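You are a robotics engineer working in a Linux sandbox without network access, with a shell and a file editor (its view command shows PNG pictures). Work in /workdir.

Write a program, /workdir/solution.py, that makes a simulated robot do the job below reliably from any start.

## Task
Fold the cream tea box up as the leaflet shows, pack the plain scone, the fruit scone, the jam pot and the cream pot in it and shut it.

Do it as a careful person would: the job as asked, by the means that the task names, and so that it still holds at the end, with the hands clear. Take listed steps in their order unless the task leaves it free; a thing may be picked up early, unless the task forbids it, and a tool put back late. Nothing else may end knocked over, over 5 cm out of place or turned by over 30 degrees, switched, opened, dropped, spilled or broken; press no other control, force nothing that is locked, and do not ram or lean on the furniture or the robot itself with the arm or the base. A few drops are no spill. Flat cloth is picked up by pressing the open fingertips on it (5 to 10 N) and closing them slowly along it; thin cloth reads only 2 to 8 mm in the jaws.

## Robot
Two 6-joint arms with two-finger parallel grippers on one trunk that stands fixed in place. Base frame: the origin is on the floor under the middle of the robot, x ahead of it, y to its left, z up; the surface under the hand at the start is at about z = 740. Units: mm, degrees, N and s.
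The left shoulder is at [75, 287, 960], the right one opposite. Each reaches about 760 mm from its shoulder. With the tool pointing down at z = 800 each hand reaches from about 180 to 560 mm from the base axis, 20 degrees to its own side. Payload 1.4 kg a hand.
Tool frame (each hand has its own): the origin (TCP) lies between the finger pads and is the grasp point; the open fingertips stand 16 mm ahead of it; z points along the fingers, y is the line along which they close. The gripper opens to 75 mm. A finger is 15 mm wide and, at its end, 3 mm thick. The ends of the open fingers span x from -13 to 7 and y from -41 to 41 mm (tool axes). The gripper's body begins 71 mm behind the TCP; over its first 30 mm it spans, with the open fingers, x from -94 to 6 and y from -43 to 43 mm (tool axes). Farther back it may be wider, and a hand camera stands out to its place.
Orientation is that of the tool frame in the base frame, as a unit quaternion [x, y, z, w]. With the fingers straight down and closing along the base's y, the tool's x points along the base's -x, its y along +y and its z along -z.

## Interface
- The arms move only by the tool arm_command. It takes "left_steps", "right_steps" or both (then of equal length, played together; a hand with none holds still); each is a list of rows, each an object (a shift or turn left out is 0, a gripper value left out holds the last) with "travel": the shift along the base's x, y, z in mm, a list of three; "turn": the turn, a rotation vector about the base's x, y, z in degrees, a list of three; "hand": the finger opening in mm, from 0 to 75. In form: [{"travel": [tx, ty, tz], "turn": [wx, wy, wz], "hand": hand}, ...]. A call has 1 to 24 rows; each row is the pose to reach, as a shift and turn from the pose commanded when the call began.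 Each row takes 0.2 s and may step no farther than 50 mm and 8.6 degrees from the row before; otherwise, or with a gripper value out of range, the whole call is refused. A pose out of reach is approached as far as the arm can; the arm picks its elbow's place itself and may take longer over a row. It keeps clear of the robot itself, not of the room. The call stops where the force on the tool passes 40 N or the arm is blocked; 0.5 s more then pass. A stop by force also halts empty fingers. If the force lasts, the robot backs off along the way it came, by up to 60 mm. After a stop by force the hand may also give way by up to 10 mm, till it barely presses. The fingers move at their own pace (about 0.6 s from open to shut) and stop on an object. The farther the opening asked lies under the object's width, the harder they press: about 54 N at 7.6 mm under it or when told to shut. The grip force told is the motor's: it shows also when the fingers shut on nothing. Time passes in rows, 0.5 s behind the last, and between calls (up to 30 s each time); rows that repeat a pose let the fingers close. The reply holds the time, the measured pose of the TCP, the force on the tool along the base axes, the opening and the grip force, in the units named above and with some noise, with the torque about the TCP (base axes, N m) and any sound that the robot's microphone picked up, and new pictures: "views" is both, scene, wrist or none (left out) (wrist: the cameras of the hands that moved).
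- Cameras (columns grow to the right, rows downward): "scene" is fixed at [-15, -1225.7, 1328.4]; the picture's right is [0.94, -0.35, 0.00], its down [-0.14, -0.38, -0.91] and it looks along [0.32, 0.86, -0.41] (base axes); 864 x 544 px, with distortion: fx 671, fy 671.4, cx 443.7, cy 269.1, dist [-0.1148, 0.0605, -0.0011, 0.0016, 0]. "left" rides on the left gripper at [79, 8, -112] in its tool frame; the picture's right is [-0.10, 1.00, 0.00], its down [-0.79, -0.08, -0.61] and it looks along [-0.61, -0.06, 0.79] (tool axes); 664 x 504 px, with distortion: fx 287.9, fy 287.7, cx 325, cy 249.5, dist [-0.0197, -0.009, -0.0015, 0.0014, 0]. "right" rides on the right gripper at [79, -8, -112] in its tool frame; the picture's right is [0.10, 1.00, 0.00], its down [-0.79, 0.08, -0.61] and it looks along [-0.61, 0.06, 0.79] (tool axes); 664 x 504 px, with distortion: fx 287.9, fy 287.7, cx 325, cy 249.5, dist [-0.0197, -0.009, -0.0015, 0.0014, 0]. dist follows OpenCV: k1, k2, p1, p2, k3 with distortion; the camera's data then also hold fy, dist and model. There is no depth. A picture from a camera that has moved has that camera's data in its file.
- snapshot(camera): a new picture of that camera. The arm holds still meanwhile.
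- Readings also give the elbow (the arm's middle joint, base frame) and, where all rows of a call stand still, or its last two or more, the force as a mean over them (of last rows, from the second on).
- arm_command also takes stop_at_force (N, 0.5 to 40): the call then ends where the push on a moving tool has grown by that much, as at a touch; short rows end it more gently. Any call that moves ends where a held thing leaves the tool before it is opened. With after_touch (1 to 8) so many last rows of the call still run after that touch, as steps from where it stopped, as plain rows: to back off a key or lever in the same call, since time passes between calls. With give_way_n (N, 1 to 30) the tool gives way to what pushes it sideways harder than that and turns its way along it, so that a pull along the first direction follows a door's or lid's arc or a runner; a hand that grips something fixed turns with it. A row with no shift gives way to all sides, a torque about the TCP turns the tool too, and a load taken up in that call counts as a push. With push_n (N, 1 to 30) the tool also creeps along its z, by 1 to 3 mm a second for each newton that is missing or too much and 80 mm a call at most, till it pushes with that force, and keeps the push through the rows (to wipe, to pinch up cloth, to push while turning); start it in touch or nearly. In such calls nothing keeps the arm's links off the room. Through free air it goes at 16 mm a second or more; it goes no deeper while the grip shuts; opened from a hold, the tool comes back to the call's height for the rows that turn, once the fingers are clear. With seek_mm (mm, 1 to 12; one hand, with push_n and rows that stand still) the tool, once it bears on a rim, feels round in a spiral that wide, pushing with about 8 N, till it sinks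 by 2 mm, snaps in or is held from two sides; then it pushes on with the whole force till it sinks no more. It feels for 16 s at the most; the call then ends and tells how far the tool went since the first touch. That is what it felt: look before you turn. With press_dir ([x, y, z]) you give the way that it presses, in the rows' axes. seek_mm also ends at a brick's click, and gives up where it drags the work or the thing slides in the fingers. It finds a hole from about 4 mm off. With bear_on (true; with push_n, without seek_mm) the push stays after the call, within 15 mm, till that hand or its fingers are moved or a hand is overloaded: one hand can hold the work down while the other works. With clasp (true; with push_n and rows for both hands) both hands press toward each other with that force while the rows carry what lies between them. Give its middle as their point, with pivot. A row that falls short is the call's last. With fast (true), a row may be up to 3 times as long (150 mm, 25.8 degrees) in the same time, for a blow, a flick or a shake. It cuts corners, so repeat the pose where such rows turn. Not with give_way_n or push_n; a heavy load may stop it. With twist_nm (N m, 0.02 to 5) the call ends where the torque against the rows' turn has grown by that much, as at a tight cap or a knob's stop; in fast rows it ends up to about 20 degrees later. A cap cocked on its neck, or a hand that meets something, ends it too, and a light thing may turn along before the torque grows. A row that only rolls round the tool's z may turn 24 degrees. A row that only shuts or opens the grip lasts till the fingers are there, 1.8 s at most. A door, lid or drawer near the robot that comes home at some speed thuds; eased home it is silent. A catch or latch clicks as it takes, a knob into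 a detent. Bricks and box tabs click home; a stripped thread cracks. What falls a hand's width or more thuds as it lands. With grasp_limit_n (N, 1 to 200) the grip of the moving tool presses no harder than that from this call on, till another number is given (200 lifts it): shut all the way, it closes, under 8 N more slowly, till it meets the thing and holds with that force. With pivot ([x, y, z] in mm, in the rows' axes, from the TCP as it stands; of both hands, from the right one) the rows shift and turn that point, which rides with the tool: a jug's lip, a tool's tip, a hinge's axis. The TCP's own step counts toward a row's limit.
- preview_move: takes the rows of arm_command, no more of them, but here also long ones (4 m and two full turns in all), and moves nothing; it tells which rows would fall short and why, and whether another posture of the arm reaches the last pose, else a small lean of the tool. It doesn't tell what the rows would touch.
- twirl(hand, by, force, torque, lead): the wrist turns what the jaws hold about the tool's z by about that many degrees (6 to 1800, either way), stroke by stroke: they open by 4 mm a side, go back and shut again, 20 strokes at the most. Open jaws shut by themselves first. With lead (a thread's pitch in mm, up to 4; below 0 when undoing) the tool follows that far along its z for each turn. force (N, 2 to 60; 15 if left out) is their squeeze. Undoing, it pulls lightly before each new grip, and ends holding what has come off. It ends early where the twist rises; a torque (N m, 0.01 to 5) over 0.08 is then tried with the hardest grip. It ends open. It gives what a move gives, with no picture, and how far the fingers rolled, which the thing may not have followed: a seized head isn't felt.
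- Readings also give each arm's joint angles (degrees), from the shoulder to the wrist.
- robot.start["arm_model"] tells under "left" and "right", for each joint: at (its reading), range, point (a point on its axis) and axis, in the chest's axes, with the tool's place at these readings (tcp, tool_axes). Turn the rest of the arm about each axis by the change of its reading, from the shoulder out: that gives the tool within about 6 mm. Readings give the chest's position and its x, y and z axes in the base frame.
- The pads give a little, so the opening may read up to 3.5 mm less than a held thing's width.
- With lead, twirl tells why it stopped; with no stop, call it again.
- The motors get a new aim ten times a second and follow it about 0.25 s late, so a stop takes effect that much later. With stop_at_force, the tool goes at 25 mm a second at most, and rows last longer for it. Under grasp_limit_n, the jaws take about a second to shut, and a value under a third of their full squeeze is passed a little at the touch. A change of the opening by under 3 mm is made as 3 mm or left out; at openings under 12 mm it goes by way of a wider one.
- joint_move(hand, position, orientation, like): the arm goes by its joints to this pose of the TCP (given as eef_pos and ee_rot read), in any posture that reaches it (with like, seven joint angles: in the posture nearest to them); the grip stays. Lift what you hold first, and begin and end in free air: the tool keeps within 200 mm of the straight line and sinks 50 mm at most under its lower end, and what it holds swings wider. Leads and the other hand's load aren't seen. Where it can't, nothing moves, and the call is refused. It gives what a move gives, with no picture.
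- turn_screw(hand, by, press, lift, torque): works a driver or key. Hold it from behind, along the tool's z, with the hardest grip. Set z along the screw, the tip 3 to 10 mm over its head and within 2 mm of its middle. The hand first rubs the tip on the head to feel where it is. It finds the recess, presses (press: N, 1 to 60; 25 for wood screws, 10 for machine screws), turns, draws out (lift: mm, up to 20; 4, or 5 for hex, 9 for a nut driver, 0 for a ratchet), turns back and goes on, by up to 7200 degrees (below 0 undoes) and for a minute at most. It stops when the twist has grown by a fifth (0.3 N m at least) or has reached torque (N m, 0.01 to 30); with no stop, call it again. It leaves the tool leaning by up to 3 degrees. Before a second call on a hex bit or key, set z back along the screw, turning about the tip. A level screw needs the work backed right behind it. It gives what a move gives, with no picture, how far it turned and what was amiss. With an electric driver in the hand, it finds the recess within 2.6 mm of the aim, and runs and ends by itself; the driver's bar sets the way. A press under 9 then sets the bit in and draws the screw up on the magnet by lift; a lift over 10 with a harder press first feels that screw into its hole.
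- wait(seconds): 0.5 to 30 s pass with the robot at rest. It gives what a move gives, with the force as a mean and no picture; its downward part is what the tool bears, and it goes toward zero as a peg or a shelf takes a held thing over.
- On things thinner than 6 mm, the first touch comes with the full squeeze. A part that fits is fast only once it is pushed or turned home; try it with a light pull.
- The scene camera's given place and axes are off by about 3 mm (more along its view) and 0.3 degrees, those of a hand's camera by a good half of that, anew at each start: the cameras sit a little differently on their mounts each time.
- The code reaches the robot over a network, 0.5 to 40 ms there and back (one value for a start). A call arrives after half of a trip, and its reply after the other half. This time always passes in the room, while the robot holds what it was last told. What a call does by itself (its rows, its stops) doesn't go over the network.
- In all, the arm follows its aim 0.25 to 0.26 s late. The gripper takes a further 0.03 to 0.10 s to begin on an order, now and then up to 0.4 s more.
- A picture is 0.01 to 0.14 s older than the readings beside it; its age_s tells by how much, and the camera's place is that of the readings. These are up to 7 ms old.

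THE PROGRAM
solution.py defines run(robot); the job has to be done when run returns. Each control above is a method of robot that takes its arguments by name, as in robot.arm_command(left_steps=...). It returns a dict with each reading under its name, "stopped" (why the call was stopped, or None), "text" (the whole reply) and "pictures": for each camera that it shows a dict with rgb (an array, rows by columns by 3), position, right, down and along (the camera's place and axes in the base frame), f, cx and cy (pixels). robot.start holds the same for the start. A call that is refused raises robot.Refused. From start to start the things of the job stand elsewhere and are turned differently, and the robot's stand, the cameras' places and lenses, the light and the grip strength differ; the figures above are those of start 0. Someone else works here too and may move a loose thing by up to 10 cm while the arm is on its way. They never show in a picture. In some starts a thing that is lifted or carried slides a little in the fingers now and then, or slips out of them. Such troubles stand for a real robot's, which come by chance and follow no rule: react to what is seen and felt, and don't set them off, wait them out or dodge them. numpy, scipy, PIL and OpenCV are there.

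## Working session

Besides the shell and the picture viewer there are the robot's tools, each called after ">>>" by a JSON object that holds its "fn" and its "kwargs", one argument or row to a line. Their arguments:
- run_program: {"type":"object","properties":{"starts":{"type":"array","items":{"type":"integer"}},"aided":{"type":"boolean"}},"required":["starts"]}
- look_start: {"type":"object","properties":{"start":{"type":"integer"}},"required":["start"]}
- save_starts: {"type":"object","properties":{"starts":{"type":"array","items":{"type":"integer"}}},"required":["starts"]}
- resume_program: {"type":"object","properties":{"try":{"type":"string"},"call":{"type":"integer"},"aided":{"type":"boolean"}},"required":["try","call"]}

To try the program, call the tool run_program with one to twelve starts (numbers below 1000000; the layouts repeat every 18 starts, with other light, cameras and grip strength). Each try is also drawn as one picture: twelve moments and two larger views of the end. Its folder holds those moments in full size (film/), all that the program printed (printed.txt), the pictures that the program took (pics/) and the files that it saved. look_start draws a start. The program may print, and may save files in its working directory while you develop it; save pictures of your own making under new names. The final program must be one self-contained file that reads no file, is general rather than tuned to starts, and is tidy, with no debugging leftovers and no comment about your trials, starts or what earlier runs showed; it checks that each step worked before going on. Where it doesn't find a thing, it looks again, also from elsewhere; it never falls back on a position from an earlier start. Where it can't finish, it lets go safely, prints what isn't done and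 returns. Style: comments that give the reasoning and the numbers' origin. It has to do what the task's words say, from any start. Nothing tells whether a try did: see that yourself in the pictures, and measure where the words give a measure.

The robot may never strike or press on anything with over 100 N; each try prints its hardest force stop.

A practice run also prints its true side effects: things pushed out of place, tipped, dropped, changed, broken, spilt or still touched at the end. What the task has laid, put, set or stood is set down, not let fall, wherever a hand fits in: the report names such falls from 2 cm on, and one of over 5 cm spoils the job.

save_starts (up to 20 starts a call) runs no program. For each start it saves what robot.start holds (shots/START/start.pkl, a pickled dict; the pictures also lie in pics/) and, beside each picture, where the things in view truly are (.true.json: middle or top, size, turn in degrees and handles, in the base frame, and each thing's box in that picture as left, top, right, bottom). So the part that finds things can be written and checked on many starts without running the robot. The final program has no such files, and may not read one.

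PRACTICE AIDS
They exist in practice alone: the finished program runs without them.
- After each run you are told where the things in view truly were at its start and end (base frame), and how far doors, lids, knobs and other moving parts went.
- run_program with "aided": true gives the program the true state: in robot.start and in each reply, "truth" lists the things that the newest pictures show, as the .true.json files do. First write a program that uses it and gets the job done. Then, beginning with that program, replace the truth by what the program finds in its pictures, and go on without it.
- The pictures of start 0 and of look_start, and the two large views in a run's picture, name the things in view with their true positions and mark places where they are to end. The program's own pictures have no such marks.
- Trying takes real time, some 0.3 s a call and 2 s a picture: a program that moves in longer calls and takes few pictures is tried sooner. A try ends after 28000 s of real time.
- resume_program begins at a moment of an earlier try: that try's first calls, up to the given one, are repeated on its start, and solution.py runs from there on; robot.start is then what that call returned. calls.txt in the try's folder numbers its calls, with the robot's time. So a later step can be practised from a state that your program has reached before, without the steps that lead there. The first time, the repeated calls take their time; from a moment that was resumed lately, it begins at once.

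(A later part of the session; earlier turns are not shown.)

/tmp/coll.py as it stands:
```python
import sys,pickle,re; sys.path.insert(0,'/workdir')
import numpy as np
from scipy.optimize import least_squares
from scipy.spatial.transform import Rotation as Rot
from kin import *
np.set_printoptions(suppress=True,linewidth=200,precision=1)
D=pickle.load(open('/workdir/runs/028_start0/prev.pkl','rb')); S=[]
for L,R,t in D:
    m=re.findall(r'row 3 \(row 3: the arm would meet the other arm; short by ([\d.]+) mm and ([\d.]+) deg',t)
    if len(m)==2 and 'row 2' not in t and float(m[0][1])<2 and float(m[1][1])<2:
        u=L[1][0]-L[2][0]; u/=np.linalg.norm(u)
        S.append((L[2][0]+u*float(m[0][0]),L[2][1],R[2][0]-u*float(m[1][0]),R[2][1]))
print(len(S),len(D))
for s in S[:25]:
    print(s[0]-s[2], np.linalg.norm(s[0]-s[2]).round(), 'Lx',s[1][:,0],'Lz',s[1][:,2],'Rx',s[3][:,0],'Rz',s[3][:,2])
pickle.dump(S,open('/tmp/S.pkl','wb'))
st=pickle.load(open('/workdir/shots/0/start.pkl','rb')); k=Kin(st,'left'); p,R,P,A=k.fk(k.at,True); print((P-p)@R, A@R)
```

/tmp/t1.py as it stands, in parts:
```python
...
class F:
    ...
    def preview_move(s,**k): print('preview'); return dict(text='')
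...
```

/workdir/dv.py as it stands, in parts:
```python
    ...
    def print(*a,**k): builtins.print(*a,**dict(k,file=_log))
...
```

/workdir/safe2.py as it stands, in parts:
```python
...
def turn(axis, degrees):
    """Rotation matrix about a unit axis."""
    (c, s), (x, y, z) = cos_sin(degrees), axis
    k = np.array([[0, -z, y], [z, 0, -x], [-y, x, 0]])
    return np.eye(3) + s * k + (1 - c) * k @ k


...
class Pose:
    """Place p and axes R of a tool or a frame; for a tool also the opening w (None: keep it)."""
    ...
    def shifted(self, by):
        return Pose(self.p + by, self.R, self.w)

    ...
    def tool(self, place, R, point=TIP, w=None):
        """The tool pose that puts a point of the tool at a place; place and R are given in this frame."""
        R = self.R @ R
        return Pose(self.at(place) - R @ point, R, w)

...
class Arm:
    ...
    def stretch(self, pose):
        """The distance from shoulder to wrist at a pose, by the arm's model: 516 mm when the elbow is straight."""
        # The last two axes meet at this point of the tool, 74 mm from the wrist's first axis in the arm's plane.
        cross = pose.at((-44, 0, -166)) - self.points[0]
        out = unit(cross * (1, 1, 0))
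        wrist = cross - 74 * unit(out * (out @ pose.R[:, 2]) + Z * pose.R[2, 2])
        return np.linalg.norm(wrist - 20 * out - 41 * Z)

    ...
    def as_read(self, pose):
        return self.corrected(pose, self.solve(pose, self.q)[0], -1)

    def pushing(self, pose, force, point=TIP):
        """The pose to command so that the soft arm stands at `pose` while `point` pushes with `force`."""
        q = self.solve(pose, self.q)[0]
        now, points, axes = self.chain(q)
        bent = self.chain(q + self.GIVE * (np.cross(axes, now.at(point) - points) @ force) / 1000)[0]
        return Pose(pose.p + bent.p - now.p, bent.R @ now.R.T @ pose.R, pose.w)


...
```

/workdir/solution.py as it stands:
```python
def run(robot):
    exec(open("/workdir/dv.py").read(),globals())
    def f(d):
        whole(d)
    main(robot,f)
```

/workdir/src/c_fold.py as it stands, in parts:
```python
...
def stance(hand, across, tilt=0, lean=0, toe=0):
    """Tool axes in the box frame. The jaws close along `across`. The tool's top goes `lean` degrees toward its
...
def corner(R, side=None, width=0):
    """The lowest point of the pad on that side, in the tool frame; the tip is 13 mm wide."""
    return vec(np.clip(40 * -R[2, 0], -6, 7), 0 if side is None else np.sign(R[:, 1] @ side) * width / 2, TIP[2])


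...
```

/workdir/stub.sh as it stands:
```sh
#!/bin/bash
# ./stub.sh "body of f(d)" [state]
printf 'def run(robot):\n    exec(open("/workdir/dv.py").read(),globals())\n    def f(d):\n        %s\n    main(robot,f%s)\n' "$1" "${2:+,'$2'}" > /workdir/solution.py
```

```bash
cd /workdir && grep -n "out of reach" runs/113_start224/log.txt | head -3 | cut -c1-400; grep -n "^25[3-6]\b" runs/113_start224/calls.txt | cut -c1-600; python3 lg.py 113_start225 | tr '|' '\n' | sed -n '/TIP left -1/,/CARRY/p'; echo; python3 lg.py 113_start227 | tr '|' '\n' | sed -n '/TIP left -1/,/CARRY/p'; cat coll.py | head -60
```

```text
58:   ! 255 arm_command ['left hand out of reach, approached as far as the arm can: row 18 (row 18: the arm would meet the other arm; short by 7.0 mm and 3.0 degrees)']
63:   ! 271 arm_command ['left hand out of reach, approached as far as the arm can: row 18 (row 18: the arm would meet the other arm; short by 8.0 mm and 3.0 degrees)']
68:   ! 287 arm_command ['left hand out of reach, approached as far as the arm can: row 18 (row 18: the arm would meet the other arm; short by 7.0 mm and 3.0 degrees)']
253:253 434.2 s arm_command
254:254 435.2 s arm_command
255:255 439.3 s arm_command
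256:256 440.8 s arm_command
 238 TIP left -1 42 50 
 ! 247 ['stopped in row 13 (left hand): the held thing left the tool 
 held 
 ! 251 ['stopped in row 10 (left hand): FORCE 50 N 
 258 i [76 75] (384,102) -3.3 RS=90/92 BW=1/4~ LW=7/1? 
 258 TIP left -1 42 50 
 264 a [82 57] (383,101) -3.2 RBE=90/87 LBE=92/95 LW=4/1 
 held BW=50 
 279 i [88 82] (382,102) -3.2 RBE=86/87 BW=17/18~ LW=5/1 
 279 RAISE_WALL 
 283 a [73 71] (381,103) -3.0 BW=17/13~ LID=1/6~ 
 held BW=91 LID=18 
 295 i [91 89] (381,102) -3.2 LBE=95/94? BW=43/42~ LID=6/6 
 295 BEND near wing -1 154 48 
 295 HAUL [386 32] 44 
 299 a [70 89] (382,102) -3.1 LW=3/1? 
 309 i [93 90] (385,31) -6.0 
 313 a [74 92] (386,32) -5.8 BW=42/46~ LID=5/0~ 
 held LID=11 RW=151 
 329 i [92 93] (386,31) -6.0 BW=43/41~ LID=1/3 RW=92/90 
 329 BEND far wing 1 154 0 
 333 a [78 80] (385,32) -5.9 BW=43/35~ LID=1/11~ 
 held LID=10 LW=152 
 349 i [92 92] (386,31) -5.7 BW=43/42~ LID=0/2 LW=90/90 
 349 BEND flap 1 98 
 353 a [88 46] (386,32) -5.7 BW=43/34~ LID=0/11~ 
 held LID=7 FL=96 
 369 i [93 94] (386,30) -5.8 BW=42/40~ LID=3/5 FL=55/56 
 374 see plain [464 460 745] 0.94 
 374 CARRY plain scone 0 

 283 TIP left -1 42 50 
 287 a [88 64] (384,38) -0.2 LBE=97/94 
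 held BW=49 
 302 i [87 87] (382,38) 0.0 LBE=93/93? BW=17/18~ 
 302 RAISE_WALL 
 306 a [73 36] (382,38) 0.1 BW=16/11~ LID=0/7~ LW=11/1? 
 held BW=91 LID=18 
 318 i [91 92] (383,37) -0.1 BW=43/42~ LID=6/6 LW=3/1 
 318 BEND near wing -1 154 48 
 322 a [74 69] (383,38) 0.2 BW=42/47~ LID=6/0~ 
 held RW=151 
 338 i [92 92] (383,37) -0.2 BW=42/41~ LID=2/3 RW=92/90 
 338 BEND far wing 1 154 0 
 342 a [74 67] (383,37) -0.1 LID=2/0~ 
 held LID=12 LW=152 
 358 i [92 92] (384,36) 0.3 LID=3/3 LW=82/90 
 358 BEND far wing 1 154 0 
 362 a [79 54] (384,36) 0.3 LID=3/0~ LW=90/90 
 held LID=10 LW=153 
 378 i [92 92] (384,36) 0.4 LID=3/3 LW=83/91 
 378 BEND far wing 1 154 0 
 382 a [80 64] (384,36) 0.4 BW=41/35~ LID=3/11~ LW=91/91 
 held BW=48~ LID=10 LW=152 
 398 i [91 92] (384,36) 0.4 BW=42/42~ LID=2/3 LW=79/91 
 398 BEND far wing 1 154 0 
 402 a [81 54] (384,36) 0.4 LID=3/0~ LW=92/91 
 held LID=10 LW=152 
 418 i [92 92] (384,35) 0.5 LID=2/3 LW=88/91 
 418 BEND flap 1 98 
 422 a [82 43] (384,35) 0.5 LID=2/0~ LW=92/91? 
 held FL=96 
 438 i [92 94] box[384.8 35 ] 0.3 BW=39/40~ LID=6/5 FL=54/56 
 443 see plain [469 404 745] 0.92 
 443 CARRY plain scone 0 
import numpy as np,pickle
from kin import Kin
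st=pickle.load(open('/workdir/shots/0/start.pkl','rb')); K={h:Kin(st,h) for h in('left','right')}
X=np.array([[0, 104, 12, -137, 12], [0, 88, -25, -127, 1], [0, 94, 35, -105, 10], [0, 77, -21, -86, 6], [0, 45, -10, -101, 5], [0, 49, -5, -139, 5], [0, 13, -1, -129, 3], [0, 24, -89, -94, 8], [0, -20, -12, -87, 5], [0, -6, 36, -86, -1], [0, -53, -58, -81, 8], [0, -58, -4, -82, 5], [0, -46, 55, -90, 5], [0, -98, -55, -87, 8], [0, -103, -10, -95, 9], [0, -94, 68, -76, 6], [0, 9, -43, 4, 7], [0, -8, 24, 5, 6], [0, 3, -37, -36, 8], [0, -4, 10, -22, 1], [0, -27, -37, -46, 7], [0, -30, 42, -52, 7], [0, -94, -44, -36, 9], [0, -81, 46, -49, 13], [1, -8, 26, 12, 11], [1, 3, -1, 21, 6], [1, -4, -5, 58, 4], [2, 61, 1, -9, 28], [2, 23, 5, -37, 23], [2, -14, 11, -57, 29], [2, 12, 28, -71, 24], [2, -2, -20, -104, 22], [3, 39, -7, 16, 30], [3, 64, -11, 11, 26], [3, 136, 23, 12, 35]],float); fi=X[:,0].astype(int)
def frames(h,p,R):
    q,_,_=K[h].ik(p,R); _,_,P,A=K[h].fk(q,True); m=1 if h=='left' else -1
    a=P[4]+A[4]*((P[5]-P[4])@A[4]); ax=A[4]*np.sign((P[4]-a)@A[4]); y=np.cross(R[:,2],ax); y/=np.linalg.norm(y)
    up=np.cross(ax,A[3]); up*=np.sign(up@(P[3]-a)); f=(P[2]-P[3])/np.linalg.norm(P[2]-P[3])
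    return [np.c_[R*[1,m,1],p],np.c_[ax,y*m,R[:,2],a],np.c_[ax,np.cross(ax,up)*m,-up,a],np.c_[f,np.cross(f,np.cross([0,0,1],f))/np.linalg.norm(np.cross([0,0,1],f)),np.cross([0,0,1],f)*m/np.linalg.norm(np.cross([0,0,1],f)),P[3]]]

W={'left':75,'right':75}
def balls(h,p,R):
    P=X[:,1:4].copy(); k=(fi==0)&(P[:,0]<30)&(np.abs(P[:,1])>20)
    P[k,1]=np.sign(P[k,1])*np.maximum(np.abs(P[k,1])-(75-W[h])/2,np.where(P[k,2]<-70,np.minimum(45,np.abs(P[k,1])),0))
    return np.einsum('nij,nj->ni',np.array(frames(h,p,R))[fi],np.c_[P,np.ones(len(X))])
def apart(L,R): a,b=balls('left',*L[:2]),balls('right',*R[:2]); return (np.linalg.norm(a[:,None]-b[None],axis=2)-X[:,4][:,None]-X[:,4]).min()
def trunk(h,p,R): c=balls(h,p,R); return (np.linalg.norm(np.maximum(np.c_[c[:,0]-140,c[:,2]-920,830-c[:,2]],0),axis=1)-X[:,4]).min()
def margin(h,p,R): q,e,m=K[h].ik(p,R); return m if e<1 else -e
```

```bash
cd /workdir && cat t1.py; echo ------; cat t2.py; echo -----; cat tw.py; echo ----; grep -n "tip(" src_107/*.py; sed -n '/def tip/,/def ears/p' src_107/c_fold.py; sed -n 55,75p runs/113_start224/log.txt | cut -c1-250; grep -n -B3 -A8 "force on the tool" runs/113_start225/log.txt | cut -c1-250 | head -30
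```

```text
exec(open('/workdir/tw.py').read().split("if __name__")[0])
def mar(h,p):
    a=A[h]; q,best=max((a.solve(p,np.r_[a.home[:5],q6]) for q6 in (-80,80)),key=lambda t:t[1])
    j=np.minimum(q-a.range[:,0],a.range[:,1]-q).argmin()
    return min((best,str(j+1)),((510-a.stretch(p))/2,'s'),(coll.trunk(h,p.p,p.R)/2,'t'))
def flappose(box,ph,lean=0,W=44,L=50,toe=0):
    u=vec(0,-cos_sin(L)[0],cos_sin(L)[1]); H=vec(0,-89,1.35)+43.2*vec(0,-cos_sin(W)[0],cos_sin(W)[1])
    R=turn(-X,L+ph-90)@stance('right',Y,0,lean)
    return box.tool(H+168*u+turn(-X,ph)@u*20,R)
f=lambda m:'%4d%s'%(max(-99,m[0]),m[1])
if __name__=='__main__':
 for b in ((388,40,-2),(388,40,-15),(400,40,-25)):
  box=Pose((*b[:2],740),turn(Z,b[2])); print('BOX',b)
  for W,L in ((44,50),(62,70)):
    for s,TH,AL in ((-1,(0,20,40,60,100,155),(0,15,30,45)),(1,(0,40,80,120,140,155),(-10,10,30,50))):
      for al in AL: print(SIDES[s],L,'al %3d'%al,*[f(mar('right',wingpose(box,s,th,al,1,W,L))) for th in TH])
  for lean in (20,40,60): print('flap lean',lean,*[f(mar('right',flappose(box,ph,lean))) for ph in (0,20,40,60,80,90,100)])
------
exec(open('/workdir/t1.py').read().rsplit("if __name__",1)[0])
coll.W.update(left=3,right=0)
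for hx,away,side in ((5,31,-1),(15,31,-1),(15,42,-1),(-15,42,1),(-15,31,1)):
  for y,lean,follow,angle in ((42,42,.85,52),(42,42,1,48),(42,42,.75,52)):
    o=[]
    for b in ((380,15,0),(400,80,-6),(400,15,-6),(380,80,0)):
        box=Pose((*b[:2],740),turn(Z,b[2])); out=-Y; hinge=(0,-89)
        Rr=stance('right',X,0,away); right=box.tool((hx,-116,2.7),Rr,corner(Rr)); R=stance('left',X,0,lean)
        spot = vec(*hinge, CARD / 2) + turn(np.cross(Z, out), angle) @ (vec(side*85.5, y, 17) - (*hinge, CARD / 2))
        p=box.tool(spot,turn(np.cross(Z,out),angle*follow)@R,corner(R))
        o+=[f(mar('left',p))+'/%d'%coll.apart((p.p,p.R),(right.p,right.R))]
    print(hx,away,side,y,lean,follow,angle,*o)
-----
exec(open('/workdir/vd.py').read())
import coll
st=start(0); A={h:Arm(st,h) for h in HANDS}
def wingpose(box,s,th,al,wide,W=44,L=52,r=142,rho=24):
    u=vec(0,-cos_sin(L)[0],cos_sin(L)[1]); n=vec(0,cos_sin(L)[1],cos_sin(L)[0]); H=vec(0,-89,1.35)+43.2*vec(0,-cos_sin(W)[0],cos_sin(W)[1])
    c,sn=cos_sin(th); o=s*X*c+n*sn; ca,sa=cos_sin(al); z=-(u*ca+o*sa); x=-wide*(o*ca-u*sa); R=np.c_[x,np.cross(z,x),z]
    return box.tool(H+u*r+s*79.5*X+o*rho,R)
def ok(h,p):
    a=A[h]; best=-999
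    for q6 in (-80,80):
        q,m=a.solve(p,np.r_[a.home[:5],q6]); best=max(best,m)
    return best>4 and a.stretch(p)<505 and coll.trunk(h,p.p,p.R)>0
if __name__=='__main__':
  box=Pose((388,40,740),turn(Z,-2))
  for s in (-1,1):
    for wide in (1,-1):
      print(SIDES[s],'wide out' if wide>0 else 'wide in')
      for al in (0,20,35,50,70,90):
        print('  al',al,*[' '.join(''.join('#' if ok(h,wingpose(box,s,th,al,wide,W,L)) else '.' for th in range(0,161,10)) for W,L in ((44,52),(80,90))) for h in HANDS[::-1]],sep=' | ')
----
src_107/b_sight.py:233:    def fingertip(self, guess):
src_107/b_sight.py:279:        found = [view.fingertip(guess) for guess in guesses]
src_107/c_fold.py:340:    def tip(self, hand, side, y, held, hinge, out, end, follow=1.0, lean=30):
src_107/e_job.py:48:                    self.tip('left', 1, 45, (-97, -50), (-84, 0), -X, 46)
src_107/e_job.py:74:            self.tip('right', -1, -62, (5, 112), (0, 89), Y, 33 + 4 * attempt, lean=34)
src_107/e_job.py:122:                self.tip('left', -s, 0, (93 * s, -230), (84 * s, 0), s * X, 43, follow=0.7 if s > 0 else 1, lean=35)
src_107/e_job.py:135:            self.tip('left', -1, -30, (0, -318), (0, -300.2), -Y, 38, follow=0.3)
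    def tip(self, hand, side, y, held, hinge, out, end, follow=1.0, lean=30):
        """Start a crease: the other hand holds the panel flat while this one takes a side wall and tips the box up."""
        other, R = OTHER[hand], stance(hand, X, 0, lean)

        def at(angle, off=0):
            spot = vec(*hinge, CARD / 2) + turn(np.cross(Z, out), angle) @ (vec(side * 85.5, y, 17) - (*hinge, CARD / 2))
            return self.place(hand, spot - off * R[:, 2], turn(np.cross(Z, out), angle * follow) @ R, corner(R))

        self.lay(held, reach=[(hand, at(end)), (other, self.over(other, held))])
        self.approach({other: self.over(other, held), hand: at(0, 45).opened(44)})
        self.move({hand: at(0)}, rest=1)
        self.grip(hand, 0, 30)
        self.hold(other, held, force=24)
        self.move({hand: [at(a) for a in np.linspace(0, end, 7)[1:]]}, step=10)
        self.wait(4)
        self.move({hand: [at(0.75 * end), at(0.45 * end)]})
        self.move({hand: [at(0.35 * end), at(0.2 * end), at(0)],
                   other: self.lift_off[other] + [self.lift_off[other][-1].shifted(15 * Z)]})
        self.grip(hand, 44)
        self.move({hand: at(0, 40)}, step=20)
        self.rise(*HANDS)

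    def ears(self, hand, sides, end):
246 423s    inspect  [90 86] box[388.4  29.2] 1.0 err[-0.4 -1.6] -0.2 RBE=85/85 LBE=95/95?
246 423s TIP left -1 42 50
250 427s    approach  [90 66] box[388.2  28.9] 1.0 err[-0.6 -1.9] -0.2
   ! 255 arm_command ['left hand out of reach, approached as far as the arm can: row 18 (row 18: the arm would meet the other arm; short by 7.0 mm and 3.0 degrees)']
raise the back wall: the left hand could not get there
262 447s    inspect  [89 85] box[388.5  28.2] 0.7 err[-0.3 -1.7] 0.1 BW=8/10~ LW=6/1?
262 447s TIP left -1 42 50
266 454s    approach  [72 62] box[388.4  28. ] 0.7 err[-0.4 -1.8] 0.0 LW=0/1
   ! 271 arm_command ['left hand out of reach, approached as far as the arm can: row 18 (row 18: the arm would meet the other arm; short by 8.0 mm and 3.0 degrees)']
raise the back wall: the left hand could not get there
278 475s    inspect  [86 83] box[387.7  27.7] 0.6 err[-1.  -1.1] 0.0
278 475s TIP left -1 42 50
282 482s    approach  [73 59] box[387.9  27.5] 0.6 err[-0.9 -1.3] -0.0 LBE=92/94
   ! 287 arm_command ['left hand out of reach, approached as far as the arm can: row 18 (row 18: the arm would meet the other arm; short by 7.0 mm and 3.0 degrees)']
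raise the back wall: the left hand could not get there
   ! 288 arm_command ['right hand out of reach, approached as far as the arm can: row 1 (row 1: the arm would meet the other arm; short by 10.0 mm and 3.0 degrees)']
296 503s    inspect  [91 88] box[377.8  -4.8] -2.9 err[-1.3  0.1] -0.1
296 503s TIP left -1 42 50
296 503s HAUL [386.  26.] 44
300 513s    approach  [92 88] box[378.1  -4.6] -2.9 err[-1.   0.3] -0.1 LW=4/1?
310 525s    inspect  [93 84] box[384.8  24.2] -0.3 err[ 0.2 -0.7] -0.3
54-242 413s    approach  [85 62] box[386.2 103.2] -3.7 err[-3.1 -2.4] -0.1
55-   ! 247 arm_command ['stopped in row 13 (left hand): the held thing left the tool; the commanded pose is now the measured one']
56-      held F [-0.5  1.6 -1. ] [ 0.6 -0.3 20.9]
57:   ! 251 arm_command ['stops so far: 1, the hardest at 50 N', 'stopped in row 10 (left hand): the force on the tool passed its limit at 50 N (the readings are from after the stop); the commanded pose is now the measured o
58:raise the back wall: stopped in row 10 (left hand): the force on the tool passed its limit at 50 N (the readings are from after the stop); the commanded pose is now the measured one
59-   ! 252 arm_command ['stops so far: 1, the hardest at 50 N']
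60-   ! 253 arm_command ['stops so far: 1, the hardest at 50 N']
61-   ! 254 arm_command ['stops so far: 1, the hardest at 50 N']
62-   ! 256 arm_command ['stops so far: 1, the hardest at 50 N']
63-258 446s    inspect  [76 75] box[384.  102.1] -3.3 err[-0.4 -1.4] -0.2 RS=90/92 BW=1/4~ LW=7/1?
64-258 446s TIP left -1 42 50
65-   ! 260 arm_command ['stops so far: 1, the hardest at 50 N']
66-   ! 261 wait ['stops so far: 1, the hardest at 50 N']
```

```bash
cd /workdir && python3 - <<'E'
import glob,re,collections
tot=collections.Counter(); ev=[]
for f in sorted(glob.glob('runs/09*_start*/log.txt')+glob.glob('runs/1*_start*/log.txt')):
    cur=None
    for l in open(f):
        m=re.match(r'\d+ \d+s ([A-Z_]+)\b(.*)',l)
        if m:
            if m[1] in('HAUL','SLIDE') and cur and cur.startswith('TIP'): continue
            cur=m[1]+m[2][:22]; tot[cur]+=1
        elif 'left the tool' in l and cur and cur.startswith(('TIP','BEND','CARRY')) and '!' in l: ev.append((f.split('/')[1],cur,l.strip()[:70]))
for k,v in tot.items():
    if k.startswith(('TIP','BEND')): print(k,v)
for e in ev: print(*e)
E
python3 lg.py 113_start225 | tr '|' '\n' | sed -n '/CARRY/,$p' | head -40; ls runs/113_start225/ runs/113_start225/film | head -100 | tr '\n' ' '
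```

```text
TIP left 1 45 46 79
TIP right -1 -62 33 72
TIP left 1 0 43 65
TIP left -1 0 43 65
TIP left -1 -30 38 66
TIP right -1 -62 37 1
TIP left -1 45 56 5
TIP left -1 62 52 2
TIP left -1 42 48 2
BEND near wing -1 154 48 6
BEND far wing 1 154 0 9
BEND flap 1 98 6
TIP left -1 42 50 16
095_start183 TIP left -1 -30 38 ! 363 arm_command ['stopped in row 6 (left hand): the held thing left 
095_start184 CARRY cream pot 0 ! 611 arm_command ['stopped in row 5 (right hand): the held thing left
098_start168 CARRY plain scone 0 ! 516 arm_command ['stopped in row 12 (left hand): the held thing left
098_start168 CARRY plain scone 1 ! 537 arm_command ['stopped in row 4 (left hand): the held thing left 
102_start213 CARRY plain scone 0 ! 465 arm_command ['stopped in row 3 (left hand): the held thing left 
102_start215 CARRY jam pot 3 ! 545 arm_command ['heard: thud', 'stopped in row 4 (right hand): the 
104_start215 CARRY plain scone 0 ! 468 arm_command ['stopped in row 5 (left hand): the held thing left 
107_start216 CARRY cream pot 0 ! 485 arm_command ['heard: thud', 'stopped in row 6 (right hand): the 
113_start224 TIP left -1 42 50 ! 319 arm_command ['stopped in row 16 (left hand): the held thing left
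113_start225 TIP left -1 42 50 ! 247 arm_command ['stopped in row 13 (left hand): the held thing left
 374 CARRY plain scone 0 
 378 see plain [466 463 745] 0.98 
 380 see plain [466 463 745] 0.98 
 385 bear z 83 w 41.1 [10 1 -7] tilt 0 
 390 carry [43 90] (386,31) -5.6 LID=4/0~ 
 398 stow [56 92] (386,31) -5.6 LID=4/0~ LW=93/90? 
 398 see plain [425 60 743] 0.92 
 401 see fruit [543 421 745] 0.94 
 401 CARRY fruit scone 0 
 405 see fruit [548 422 745] 0.97 
 407 see fruit [548 422 745] 0.96 
 411 bear z 82 w 40.5 [9 -0 -7] tilt 0 
 416 carry [77 91] (386,31) -5.5 
 416 slid 6 true 8 w 40.5 40.5 
 417 bear z 89 w 40.5 [4 -1 -13] tilt 1 
 418 bear z 55 w 40.5 [4 -1 -13] tilt 1 
 419 slid 8 true 8 w 40.5 40.5 
 424 stow [80 91] (386,31) -5.5 
 424 see fruit [358 65 743] 0.79 
 429 see jam p [362 -315 745] 0.87 
 429 CARRY jam pot 0 
 433 see jam p [362 -315 745] 0.78 
 435 see jam p [363 -314 745] 0.75 
 447 carry [72 75] box[386.2 31 ] -5.6 LID=3/5? 
 455 stow [71 87] (386,31) -5.6 LW=90/90 
 455 see jam p [416 -6 743] 0.79 
 458 see cream [438 -363 745] 1.00 
 458 CARRY cream pot 0 
 462 see cream [438 -362 745] 0.96 
 464 see cream [438 -361 745] 0.94 
 476 carry [79 91] (386,31) -5.6 LW=87/90? 
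 484 stow [79 91] (386,31) -5.6 
 484 see cream [352 0 743] 0.96 
 488 i [93 93] (386,31) -5.7 LW=90/90 
 489 see plain [425 60 743] 0.95 
 489 see fruit [358 65 743] 0.97 
 489 see jam p [417 -7 743] 0.84 
 489 see cream [353 0 743] 1.00 
 489 SHUT_LID 
 held BW=87 LID=95 FL=84 
runs/113_start225/: calls.txt ck_0012.pkl ck_0023.pkl ck_0050.pkl ck_0061.pkl ck_0077.pkl ck_0096.pkl ck_0112.pkl ck_0132.pkl ck_0151.pkl ck_0165.pkl ck_0192.pkl ck_0204.pkl ck_0218.pkl ck_0238.pkl ck_0258.pkl ck_0279.pkl ck_0295.pkl ck_0309.pkl ck_0329.pkl ck_0349.pkl ck_0369.pkl ck_0488.pkl ck_0513.pkl film film.png log.txt look_0004.pkl look_0008.pkl look_0012.pkl look_0016.pkl look_0023.pkl look_0027.pkl look_0050.pkl look_0054.pkl look_0061.pkl look_0065.pkl look_0077.pkl look_0081.pkl look_0096.pkl look_0100.pkl look_0112.pkl look_0116.pkl look_0132.pkl look_0136.pkl look_0151.pkl look_0155.pkl look_0165.pkl look_0169.pkl look_0192.pkl look_0196.pkl look_0204.pkl look_0208.pkl look_0218.pkl look_0222.pkl look_0238.pkl look_0242.pkl look_0258.pkl look_0264.pkl look_0279.pkl look_0283.pkl look_0295.pkl look_0299.pkl look_0309.pkl look_0313.pkl look_0329.pkl look_0333.pkl look_0349.pkl look_0353.pkl look_0369.pkl look_0374.pkl look_0378.pkl look_0380.pkl look_0386.pkl look_0390.pkl look_0393.pkl look_0398.pkl look_0401.pkl look_0405.pkl look_0407.pkl look_0412.pkl look_0416.pkl look_0419.pkl look_0424.pkl look_0429.pkl look_0433.pkl look_0435.pkl look_0440.pkl look_0447.pkl look_0450.pkl look_0455.pkl look_0458.pkl look_0462.pkl look_0464.pkl look_0469.pkl look_0476.pkl look_0479.pkl look_0484.pkl look_0488.pkl 
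```

```bash
cd /workdir && cat > x1.py <<'E'
def scan(d):
    ANG=[0,20,30,36,40,43,46,49,52,55,58,61,64,67,70]
    hinge=vec(0,-89,CARD/2)
    def maxang(box,side,y,lean,hx,away,toe,follow=1):
        R=stance('left',X,0,lean); Rr=turn(Z,toe)@stance('right',X,0,away)
        on=box.tool((hx,-116,CARD),Rr,corner(Rr),0); press=d.arms['right'].pushing(on,-22*Z,corner(Rr))
        L=[]
        for a in ANG:
            t=turn(X,a); L.append(box.tool(hinge+t@(vec(side*85.5,y,17)-hinge),turn(X,a*follow)@R,corner(R),3))
        goals={'left':[L[0].shifted(80*Z)]+L,'right':[on.shifted(80*Z)]+[press]*len(L)}
        paths={h:[d.arms[h].as_read(p) for p in g] for h,g in goals.items()}
        st=max(d.arms[h].stretch(p) for h in paths for p in paths[h])
        t=d.spy.r.preview_move(**{h+'_steps':d.rows(h,p) for h,p in paths.items()})['text']
        if 'fall short' not in t: return '70  ' if st<505 else '70s '
        rows=[int(x) for x in re.findall(r'rows? (\d+)',t)]
        if not hasattr(d,'shown1'): d.shown1=1; print(t)
        r=min(rows); why='O' if 'other arm' in t else 'B' if 'body' in t or 'trunk' in t or 'robot' in t else 'j'
        return '%2d%s%s'%(ANG[r-3] if r>=3 else -1,why,'s' if st>505 else ' ')
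    boxes=[Pose((x,y,740),turn(Z,w)) for x,y,w in ((388,29,1),(375,10,3),(400,10,-6),(375,100,-5),(405,100,3))]
    for side,hxs in ((-1,(10,30)),(1,(-10,-30))):
      for hx in hxs:
        for away,toe in ((31,0),(42,0),(52,0),(42,20),(42,-20)):
          for y,lean in ((42,42),(42,32),(62,42),(62,32),(20,32)):
            print(side,hx,away,toe,y,lean,*[maxang(b,side,y,lean,hx,away,toe) for b in boxes])
E
./stub.sh "exec(open('/workdir/x1.py').read(),globals()); scan(d)" 113_start224
```

```text
(no output)
```

>>> {"fn": "resume_program", "kwargs": {
  "try": "113_start224",
  "call": 246,
  "aided": true
}}

```text
start 224: the program ran to its end; ended at 484 s after 500 calls; force stops 0; side effects: none; picture: runs/114_start224/film.png
truly, at the start (base frame, mm): cream tea box middle [409.0, -40.0, 741.0], turned 176.0 degrees; plain scone middle [533.0, 341.0, 760.0], turned 171.0 degrees; cream tea box inside top [409.0, -42.0, 743.0], turned 176.0 degrees; fruit scone middle [622.0, 327.0, 760.0], turned -149.0 degrees; jam pot middle [615.0, -461.0, 760.0], turned 111.0 degrees; cream pot middle [531.0, -493.0, 759.0], turned 111.0 degrees; cream tea box right lid wing middle [299.0, -253.0, 741.0], turned to 0.0 degrees (shut 90.0, open 0.0); cream tea box lid middle [395.0, -256.0, 741.0], turned to -0.0 degrees (shut 90.0, open 0.0); cream tea box right back ear middle [297.0, -143.0, 741.0], turned to 0.0 degrees (shut 90.0, open 0.0); cream tea box back wall middle [402.0, -151.0, 741.0], turned to -0.0 degrees (shut 90.0, open 0.0); cream tea box lid flap middle [389.0, -357.0, 741.0], turned to 0.0 degrees (shut 90.0, open 0.0); cream tea box left lid wing middle [491.0, -265.0, 741.0], turned to 0.0 degrees (shut 90.0, open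 0.0); cream tea box left back ear middle [507.0, -157.0, 741.0], turned to 0.0 degrees (shut 90.0, open 0.0); cream tea box right side middle [304.0, -34.0, 741.0], turned to -0.0 degrees (shut 90.0, open 0.0); cream tea box left side middle [515.0, -47.0, 741.0], turned to 0.0 degrees (shut 90.0, open 0.0); scone tray middle [578.0, 334.0, 745.0], turned -99.0 degrees
truly, at the end (base frame, mm): cream tea box middle [394.0, 36.0, 741.0], turned -178.0 degrees; plain scone middle [533.0, 341.0, 760.0], turned 171.0 degrees; cream tea box inside top [394.0, 34.0, 743.0], turned -178.0 degrees; fruit scone middle [622.0, 327.0, 760.0], turned -149.0 degrees; jam pot middle [615.0, -461.0, 760.0], turned 111.0 degrees; cream pot middle [531.0, -493.0, 759.0], turned 111.0 degrees; cream tea box wall top middle [391.0, 122.0, 785.0], turned to 89.3 degrees (shut 90.0, open 0.0); cream tea box right front ear middle [334.0, 119.0, 763.0], turned to 89.5 degrees (shut 90.0, open 0.0); cream tea box inner wall middle [391.0, 118.0, 763.0], turned to 89.8 degrees (shut 90.0, open 0.0); cream tea box right side middle [310.0, 33.0, 763.0], turned to 89.8 degrees (shut 90.0, open 0.0); cream tea box front wall middle [391.0, 125.0, 763.0], turned to 89.3 degrees (shut 90.0, open 0.0); cream tea box lid middle [403.0, -180.0, 742.0], turned to -1.3 degrees (shut 90.0, open 0.0); cream tea box right lid wing middle [307.0, -187.0, 742.0], turned to 1.2 degrees (shut 90.0, open 0.0); cream tea box left front ear middle [448.0, 124.0, 763.0], turned to 89.5 degrees (shut 90.0, open 0.0); cream tea box right back ear middle [338.0, -54.0, 763.0], turned to 85.0 degrees (shut 90.0, open 0.0); cream tea box left side middle [479.0, 40.0, 763.0], turned to 89.0 degrees (shut 90.0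, open 0.0)
truly, parts that move: cream tea box right lid wing turns from 90 (shut) to 0 (open) degrees: 0 at the start, 0 to 4 on the way, 1.2 at the end; cream tea box lid turns from 90 (shut) to 0 (open) degrees: -0 at the start, -1.3 to -0 on the way, -1.3 at the end; cream tea box right back ear turns from 90 (shut) to 0 (open) degrees: 0 at the start, -43.7 to 143.7 on the way, 85 at the end; cream tea box back wall turns from 90 (shut) to 0 (open) degrees: -0 at the start, -0 to 15.6 on the way, 1.1 at the end; cream tea box lid flap turns from 90 (shut) to 0 (open) degrees: 0 at the start, 0 to 0.1 on the way, 0.1 at the end; cream tea box left lid wing turns from 90 (shut) to 0 (open) degrees: 0 at the start, 0 to 1.4 on the way, 1.2 at the end; cream tea box left back ear turns from 90 (shut) to 0 (open) degrees: 0 at the start, -27.9 to 160.6 on the way, 95.4 at the end; cream tea box right side turns from 90 (shut) to 0 (open) degrees: -0 at the start, -2 to 150.3 on the way, 89.8 at the end
done
```

```bash
cd /workdir && head -c 900 runs/114_start224/log.txt; echo; grep -E "^-?1 " runs/114_start224/log.txt
```

```text
resumed inspect 422.8 422.8
left hand would fall short: row 7, 8, 9, 10, 11, 12, 13, 14, 15, 16 (row 7: the arm would meet the other arm; short by 8.0 mm and 3.0 degrees; no clear posture reaches the last pose from here; it does with the tool turned by [-21.0, -19.0, -9.0] degrees about the base axes)
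-1 10 31 0 42 42 40Os 36Os 43Os 46O  43Os
-1 10 31 0 42 32 30Os 30Os 36Os 36O  30Os
-1 10 31 0 62 42 43Os 43Os 46Os 49O  46O 
-1 10 31 0 62 32 36Os 36Os 40Os 43O  36Os
-1 10 31 0 20 32 20Os 20Os 30Os 30O  30Os
-1 10 42 0 42 42 46Os 46Os 49Os 55O  49Os
-1 10 42 0 42 32 40Os 40Os 43Os 46O  43Os
-1 10 42 0 62 42 52Os 49Os 52Os 58O  52O 
-1 10 42 0 62 32 43Os 43Os 46Os 49O  46Os
-1 10 42 0 20 32 36Os 30Os 36Os 43O  36Os
-1 10 52 0 42 42 52Os 52Os 55js 61O  55Os
-1 10 52 0 42 32 46Os 46js 49js 55O  49Os
-1 10 52 0 62 42 55js 55js 55js 64O  58O 
-1 10 52 0 62 32 49js 46js 49js 58O  52Os
-1 10 52 
-1 10 31 0 42 42 40Os 36Os 43Os 46O  43Os
-1 10 31 0 42 32 30Os 30Os 36Os 36O  30Os
-1 10 31 0 62 42 43Os 43Os 46Os 49O  46O 
-1 10 31 0 62 32 36Os 36Os 40Os 43O  36Os
-1 10 31 0 20 32 20Os 20Os 30Os 30O  30Os
-1 10 42 0 42 42 46Os 46Os 49Os 55O  49Os
-1 10 42 0 42 32 40Os 40Os 43Os 46O  43Os
-1 10 42 0 62 42 52Os 49Os 52Os 58O  52O 
-1 10 42 0 62 32 43Os 43Os 46Os 49O  46Os
-1 10 42 0 20 32 36Os 30Os 36Os 43O  36Os
-1 10 52 0 42 42 52Os 52Os 55js 61O  55Os
-1 10 52 0 42 32 46Os 46js 49js 55O  49Os
-1 10 52 0 62 42 55js 55js 55js 64O  58O 
-1 10 52 0 62 32 49js 46js 49js 58O  52Os
-1 10 52 0 20 32 43Os 40Os 46Os 49O  46Os
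-1 10 42 20 42 42 49Os 49Os 49Os 49O  49Os
-1 10 42 20 42 32 43Os 43Os 43Os 43O  43Os
-1 10 42 20 62 42 52Os 49Os 52Os 55O  52O 
-1 10 42 20 62 32 46Os 46js 46Os 46O  46Os
-1 10 42 20 20 32 36Os 36Os 40Os 40O  36Os
-1 10 42 -20 42 42 52Os 49Os 55js 55O  58Os
-1 10 42 -20 42 32 43Os 43Os 43Os 43O  43Os
-1 10 42 -20 62 42 55js 52js 55js 58O  61j 
-1 10 42 -20 62 32 49js 46js 49js 49O  52Os
-1 10 42 -20 20 32 36Os 36Os 40Os 36O  36Os
-1 30 31 0 42 42 40Os 40Os 43Os 43O  40Os
-1 30 31 0 42 32 30Os 30Os 36Os 36O  30Os
-1 30 31 0 62 42 43Os 43Os 46Os 49O  46O 
-1 30 31 0 62 32 36Os 36Os 40Os 40O  36Os
-1 30 31 0 20 32 30Os 20Os 30Os 30O  30Os
-1 30 42 0 42 42 49Os 46Os 49Os 52O  49Os
-1 30 42 0 42 32 40Os 40Os 43Os 46O  43Os
-1 30 42 0 62 42 52Os 52js 52Os 55O  52O 
-1 30 42 0 62 32 46Os 43Os 46Os 49O  46Os
-1 30 42 0 20 32 36Os 36Os 36Os 40O  36Os
-1 30 52 0 42 42 55js 55js 55js 58O  55Os
-1 30 52 0 42 32 46Os 46js 49js 52O  49Os
-1 30 52 0 62 42 55js 55js 55js 61O  58O 
-1 30 52 0 62 32 49js 46js 49js 55O  52Os
-1 30 52 0 20 32 43Os 43Os 46Os 49O  43Os
-1 30 42 20 42 42 52Os 49Os 52Os 52O  52Os
-1 30 42 20 42 32 46Os 43Os 46Os 46O  46Os
-1 30 42 20 62 42 52Os 52js 55js 55O  55O 
-1 30 42 20 62 32 46Os 46js 49js 49O  49Os
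-1 30 42 20 20 32 40Os 40Os 43Os 43O  40Os
-1 30 42 -20 42 42 49Os 46Os 52Os 55O  52Os
-1 30 42 -20 42 32 43Os 40Os 46Os 46O  46Os
-1 30 42 -20 62 42 52Os 52js 55js 58O  55O 
-1 30 42 -20 62 32 46Os 43Os 49js 52O  49Os
-1 30 42 -20 20 32 36Os 36Os 40Os 40O  40Os
1 -10 31 0 42 42 36js 36js 30js 46Os 43js
1 -10 31 0 42 32 30js 30js 20js 40Os 36js
1 -10 31 0 62 42 36js 40js 30js 49js 43js
1 -10 31 0 62 32 30js 30js 20js 43js 36js
1 -10 31 0 20 32 30js 30js 20js 43js 30Os
1 -10 42 0 42 42 36js 36js 30js 49js 43js
1 -10 42 0 42 32 30js 30js 20js 43js 36js
1 -10 42 0 62 42 36js 40js 30js 49js 43js
1 -10 42 0 62 32 30js 30js 20js 43js 36js
1 -10 42 0 20 32 30js 30js 20js 43js 36js
1 -10 52 0 42 42 36js 36js 30js 49js 43js
1 -10 52 0 42 32 30js 30js 20js 43js 36js
1 -10 52 0 62 42 36js 40js 30js 49js 43js
1 -10 52 0 62 32 30js 30js 20js 43js 36js
1 -10 52 0 20 32 30js 30js 20js 43js 36js
1 -10 42 20 42 42 36js 36js 30js 49js 43js
1 -10 42 20 42 32 30js 30js 20js 43js 36js
1 -10 42 20 62 42 36js 40js 30js 49js 43js
1 -10 42 20 62 32 30js 30js 20js 43js 36js
1 -10 42 20 20 32 30js 30js 20js 40Os 36js
1 -10 42 -20 42 42 36js 36js 30js 49js 43js
1 -10 42 -20 42 32 30js 30js 20js 43js 36js
1 -10 42 -20 62 42 36js 40js 30js 49js 43js
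1 -10 42 -20 62 32 30js 30js 20js 43js 36js
1 -10 42 -20 20 32 30js 30js 20js 43js 36js
1 -30 31 0 42 42 36js 36js 30js 49js 43js
1 -30 31 0 42 32 30js 30js 20js 43js 36js
1 -30 31 0 62 42 36js 40js 30js 49js 43js
1 -30 31 0 62 32 30js 30js 20js 43js 36js
1 -30 31 0 20 32 30js 30js 20js 43js 36js
1 -30 42 0 42 42 36js 36js 30js 49js 43js
1 -30 42 0 42 32 30js 30js 20js 43js 36js
1 -30 42 0 62 42 36js 40js 30js 49js 43js
1 -30 42 0 62 32 30js 30js 20js 43js 36js
1 -30 42 0 20 32 30js 30js 20js 43js 36js
1 -30 52 0 42 42 36js 36js 30js 49js 43js
1 -30 52 0 42 32 30js 30js 20js 43js 36js
1 -30 52 0 62 42 36js 40js 30js 49js 43js
1 -30 52 0 62 32 30js 30js 20js 43js 36js
1 -30 52 0 20 32 30js 30js 20js 43js 36js
1 -30 42 20 42 42 36js 36js 30js 49js 43js
1 -30 42 20 42 32 30js 30js 20js 43js 36js
1 -30 42 20 62 42 36js 40js 30js 49js 43js
1 -30 42 20 62 32 30js 30js 20js 43js 36js
1 -30 42 20 20 32 30js 30js 20js 43js 36js
1 -30 42 -20 42 42 36js 36js 30js 49js 43js
1 -30 42 -20 42 32 30js 30js 20js 43js 36js
1 -30 42 -20 62 42 36js 40js 30js 49js 43js
1 -30 42 -20 62 32 30js 30js 20js 43js 36js
1 -30 42 -20 20 32 30js 30js 20js 43js 36js
```

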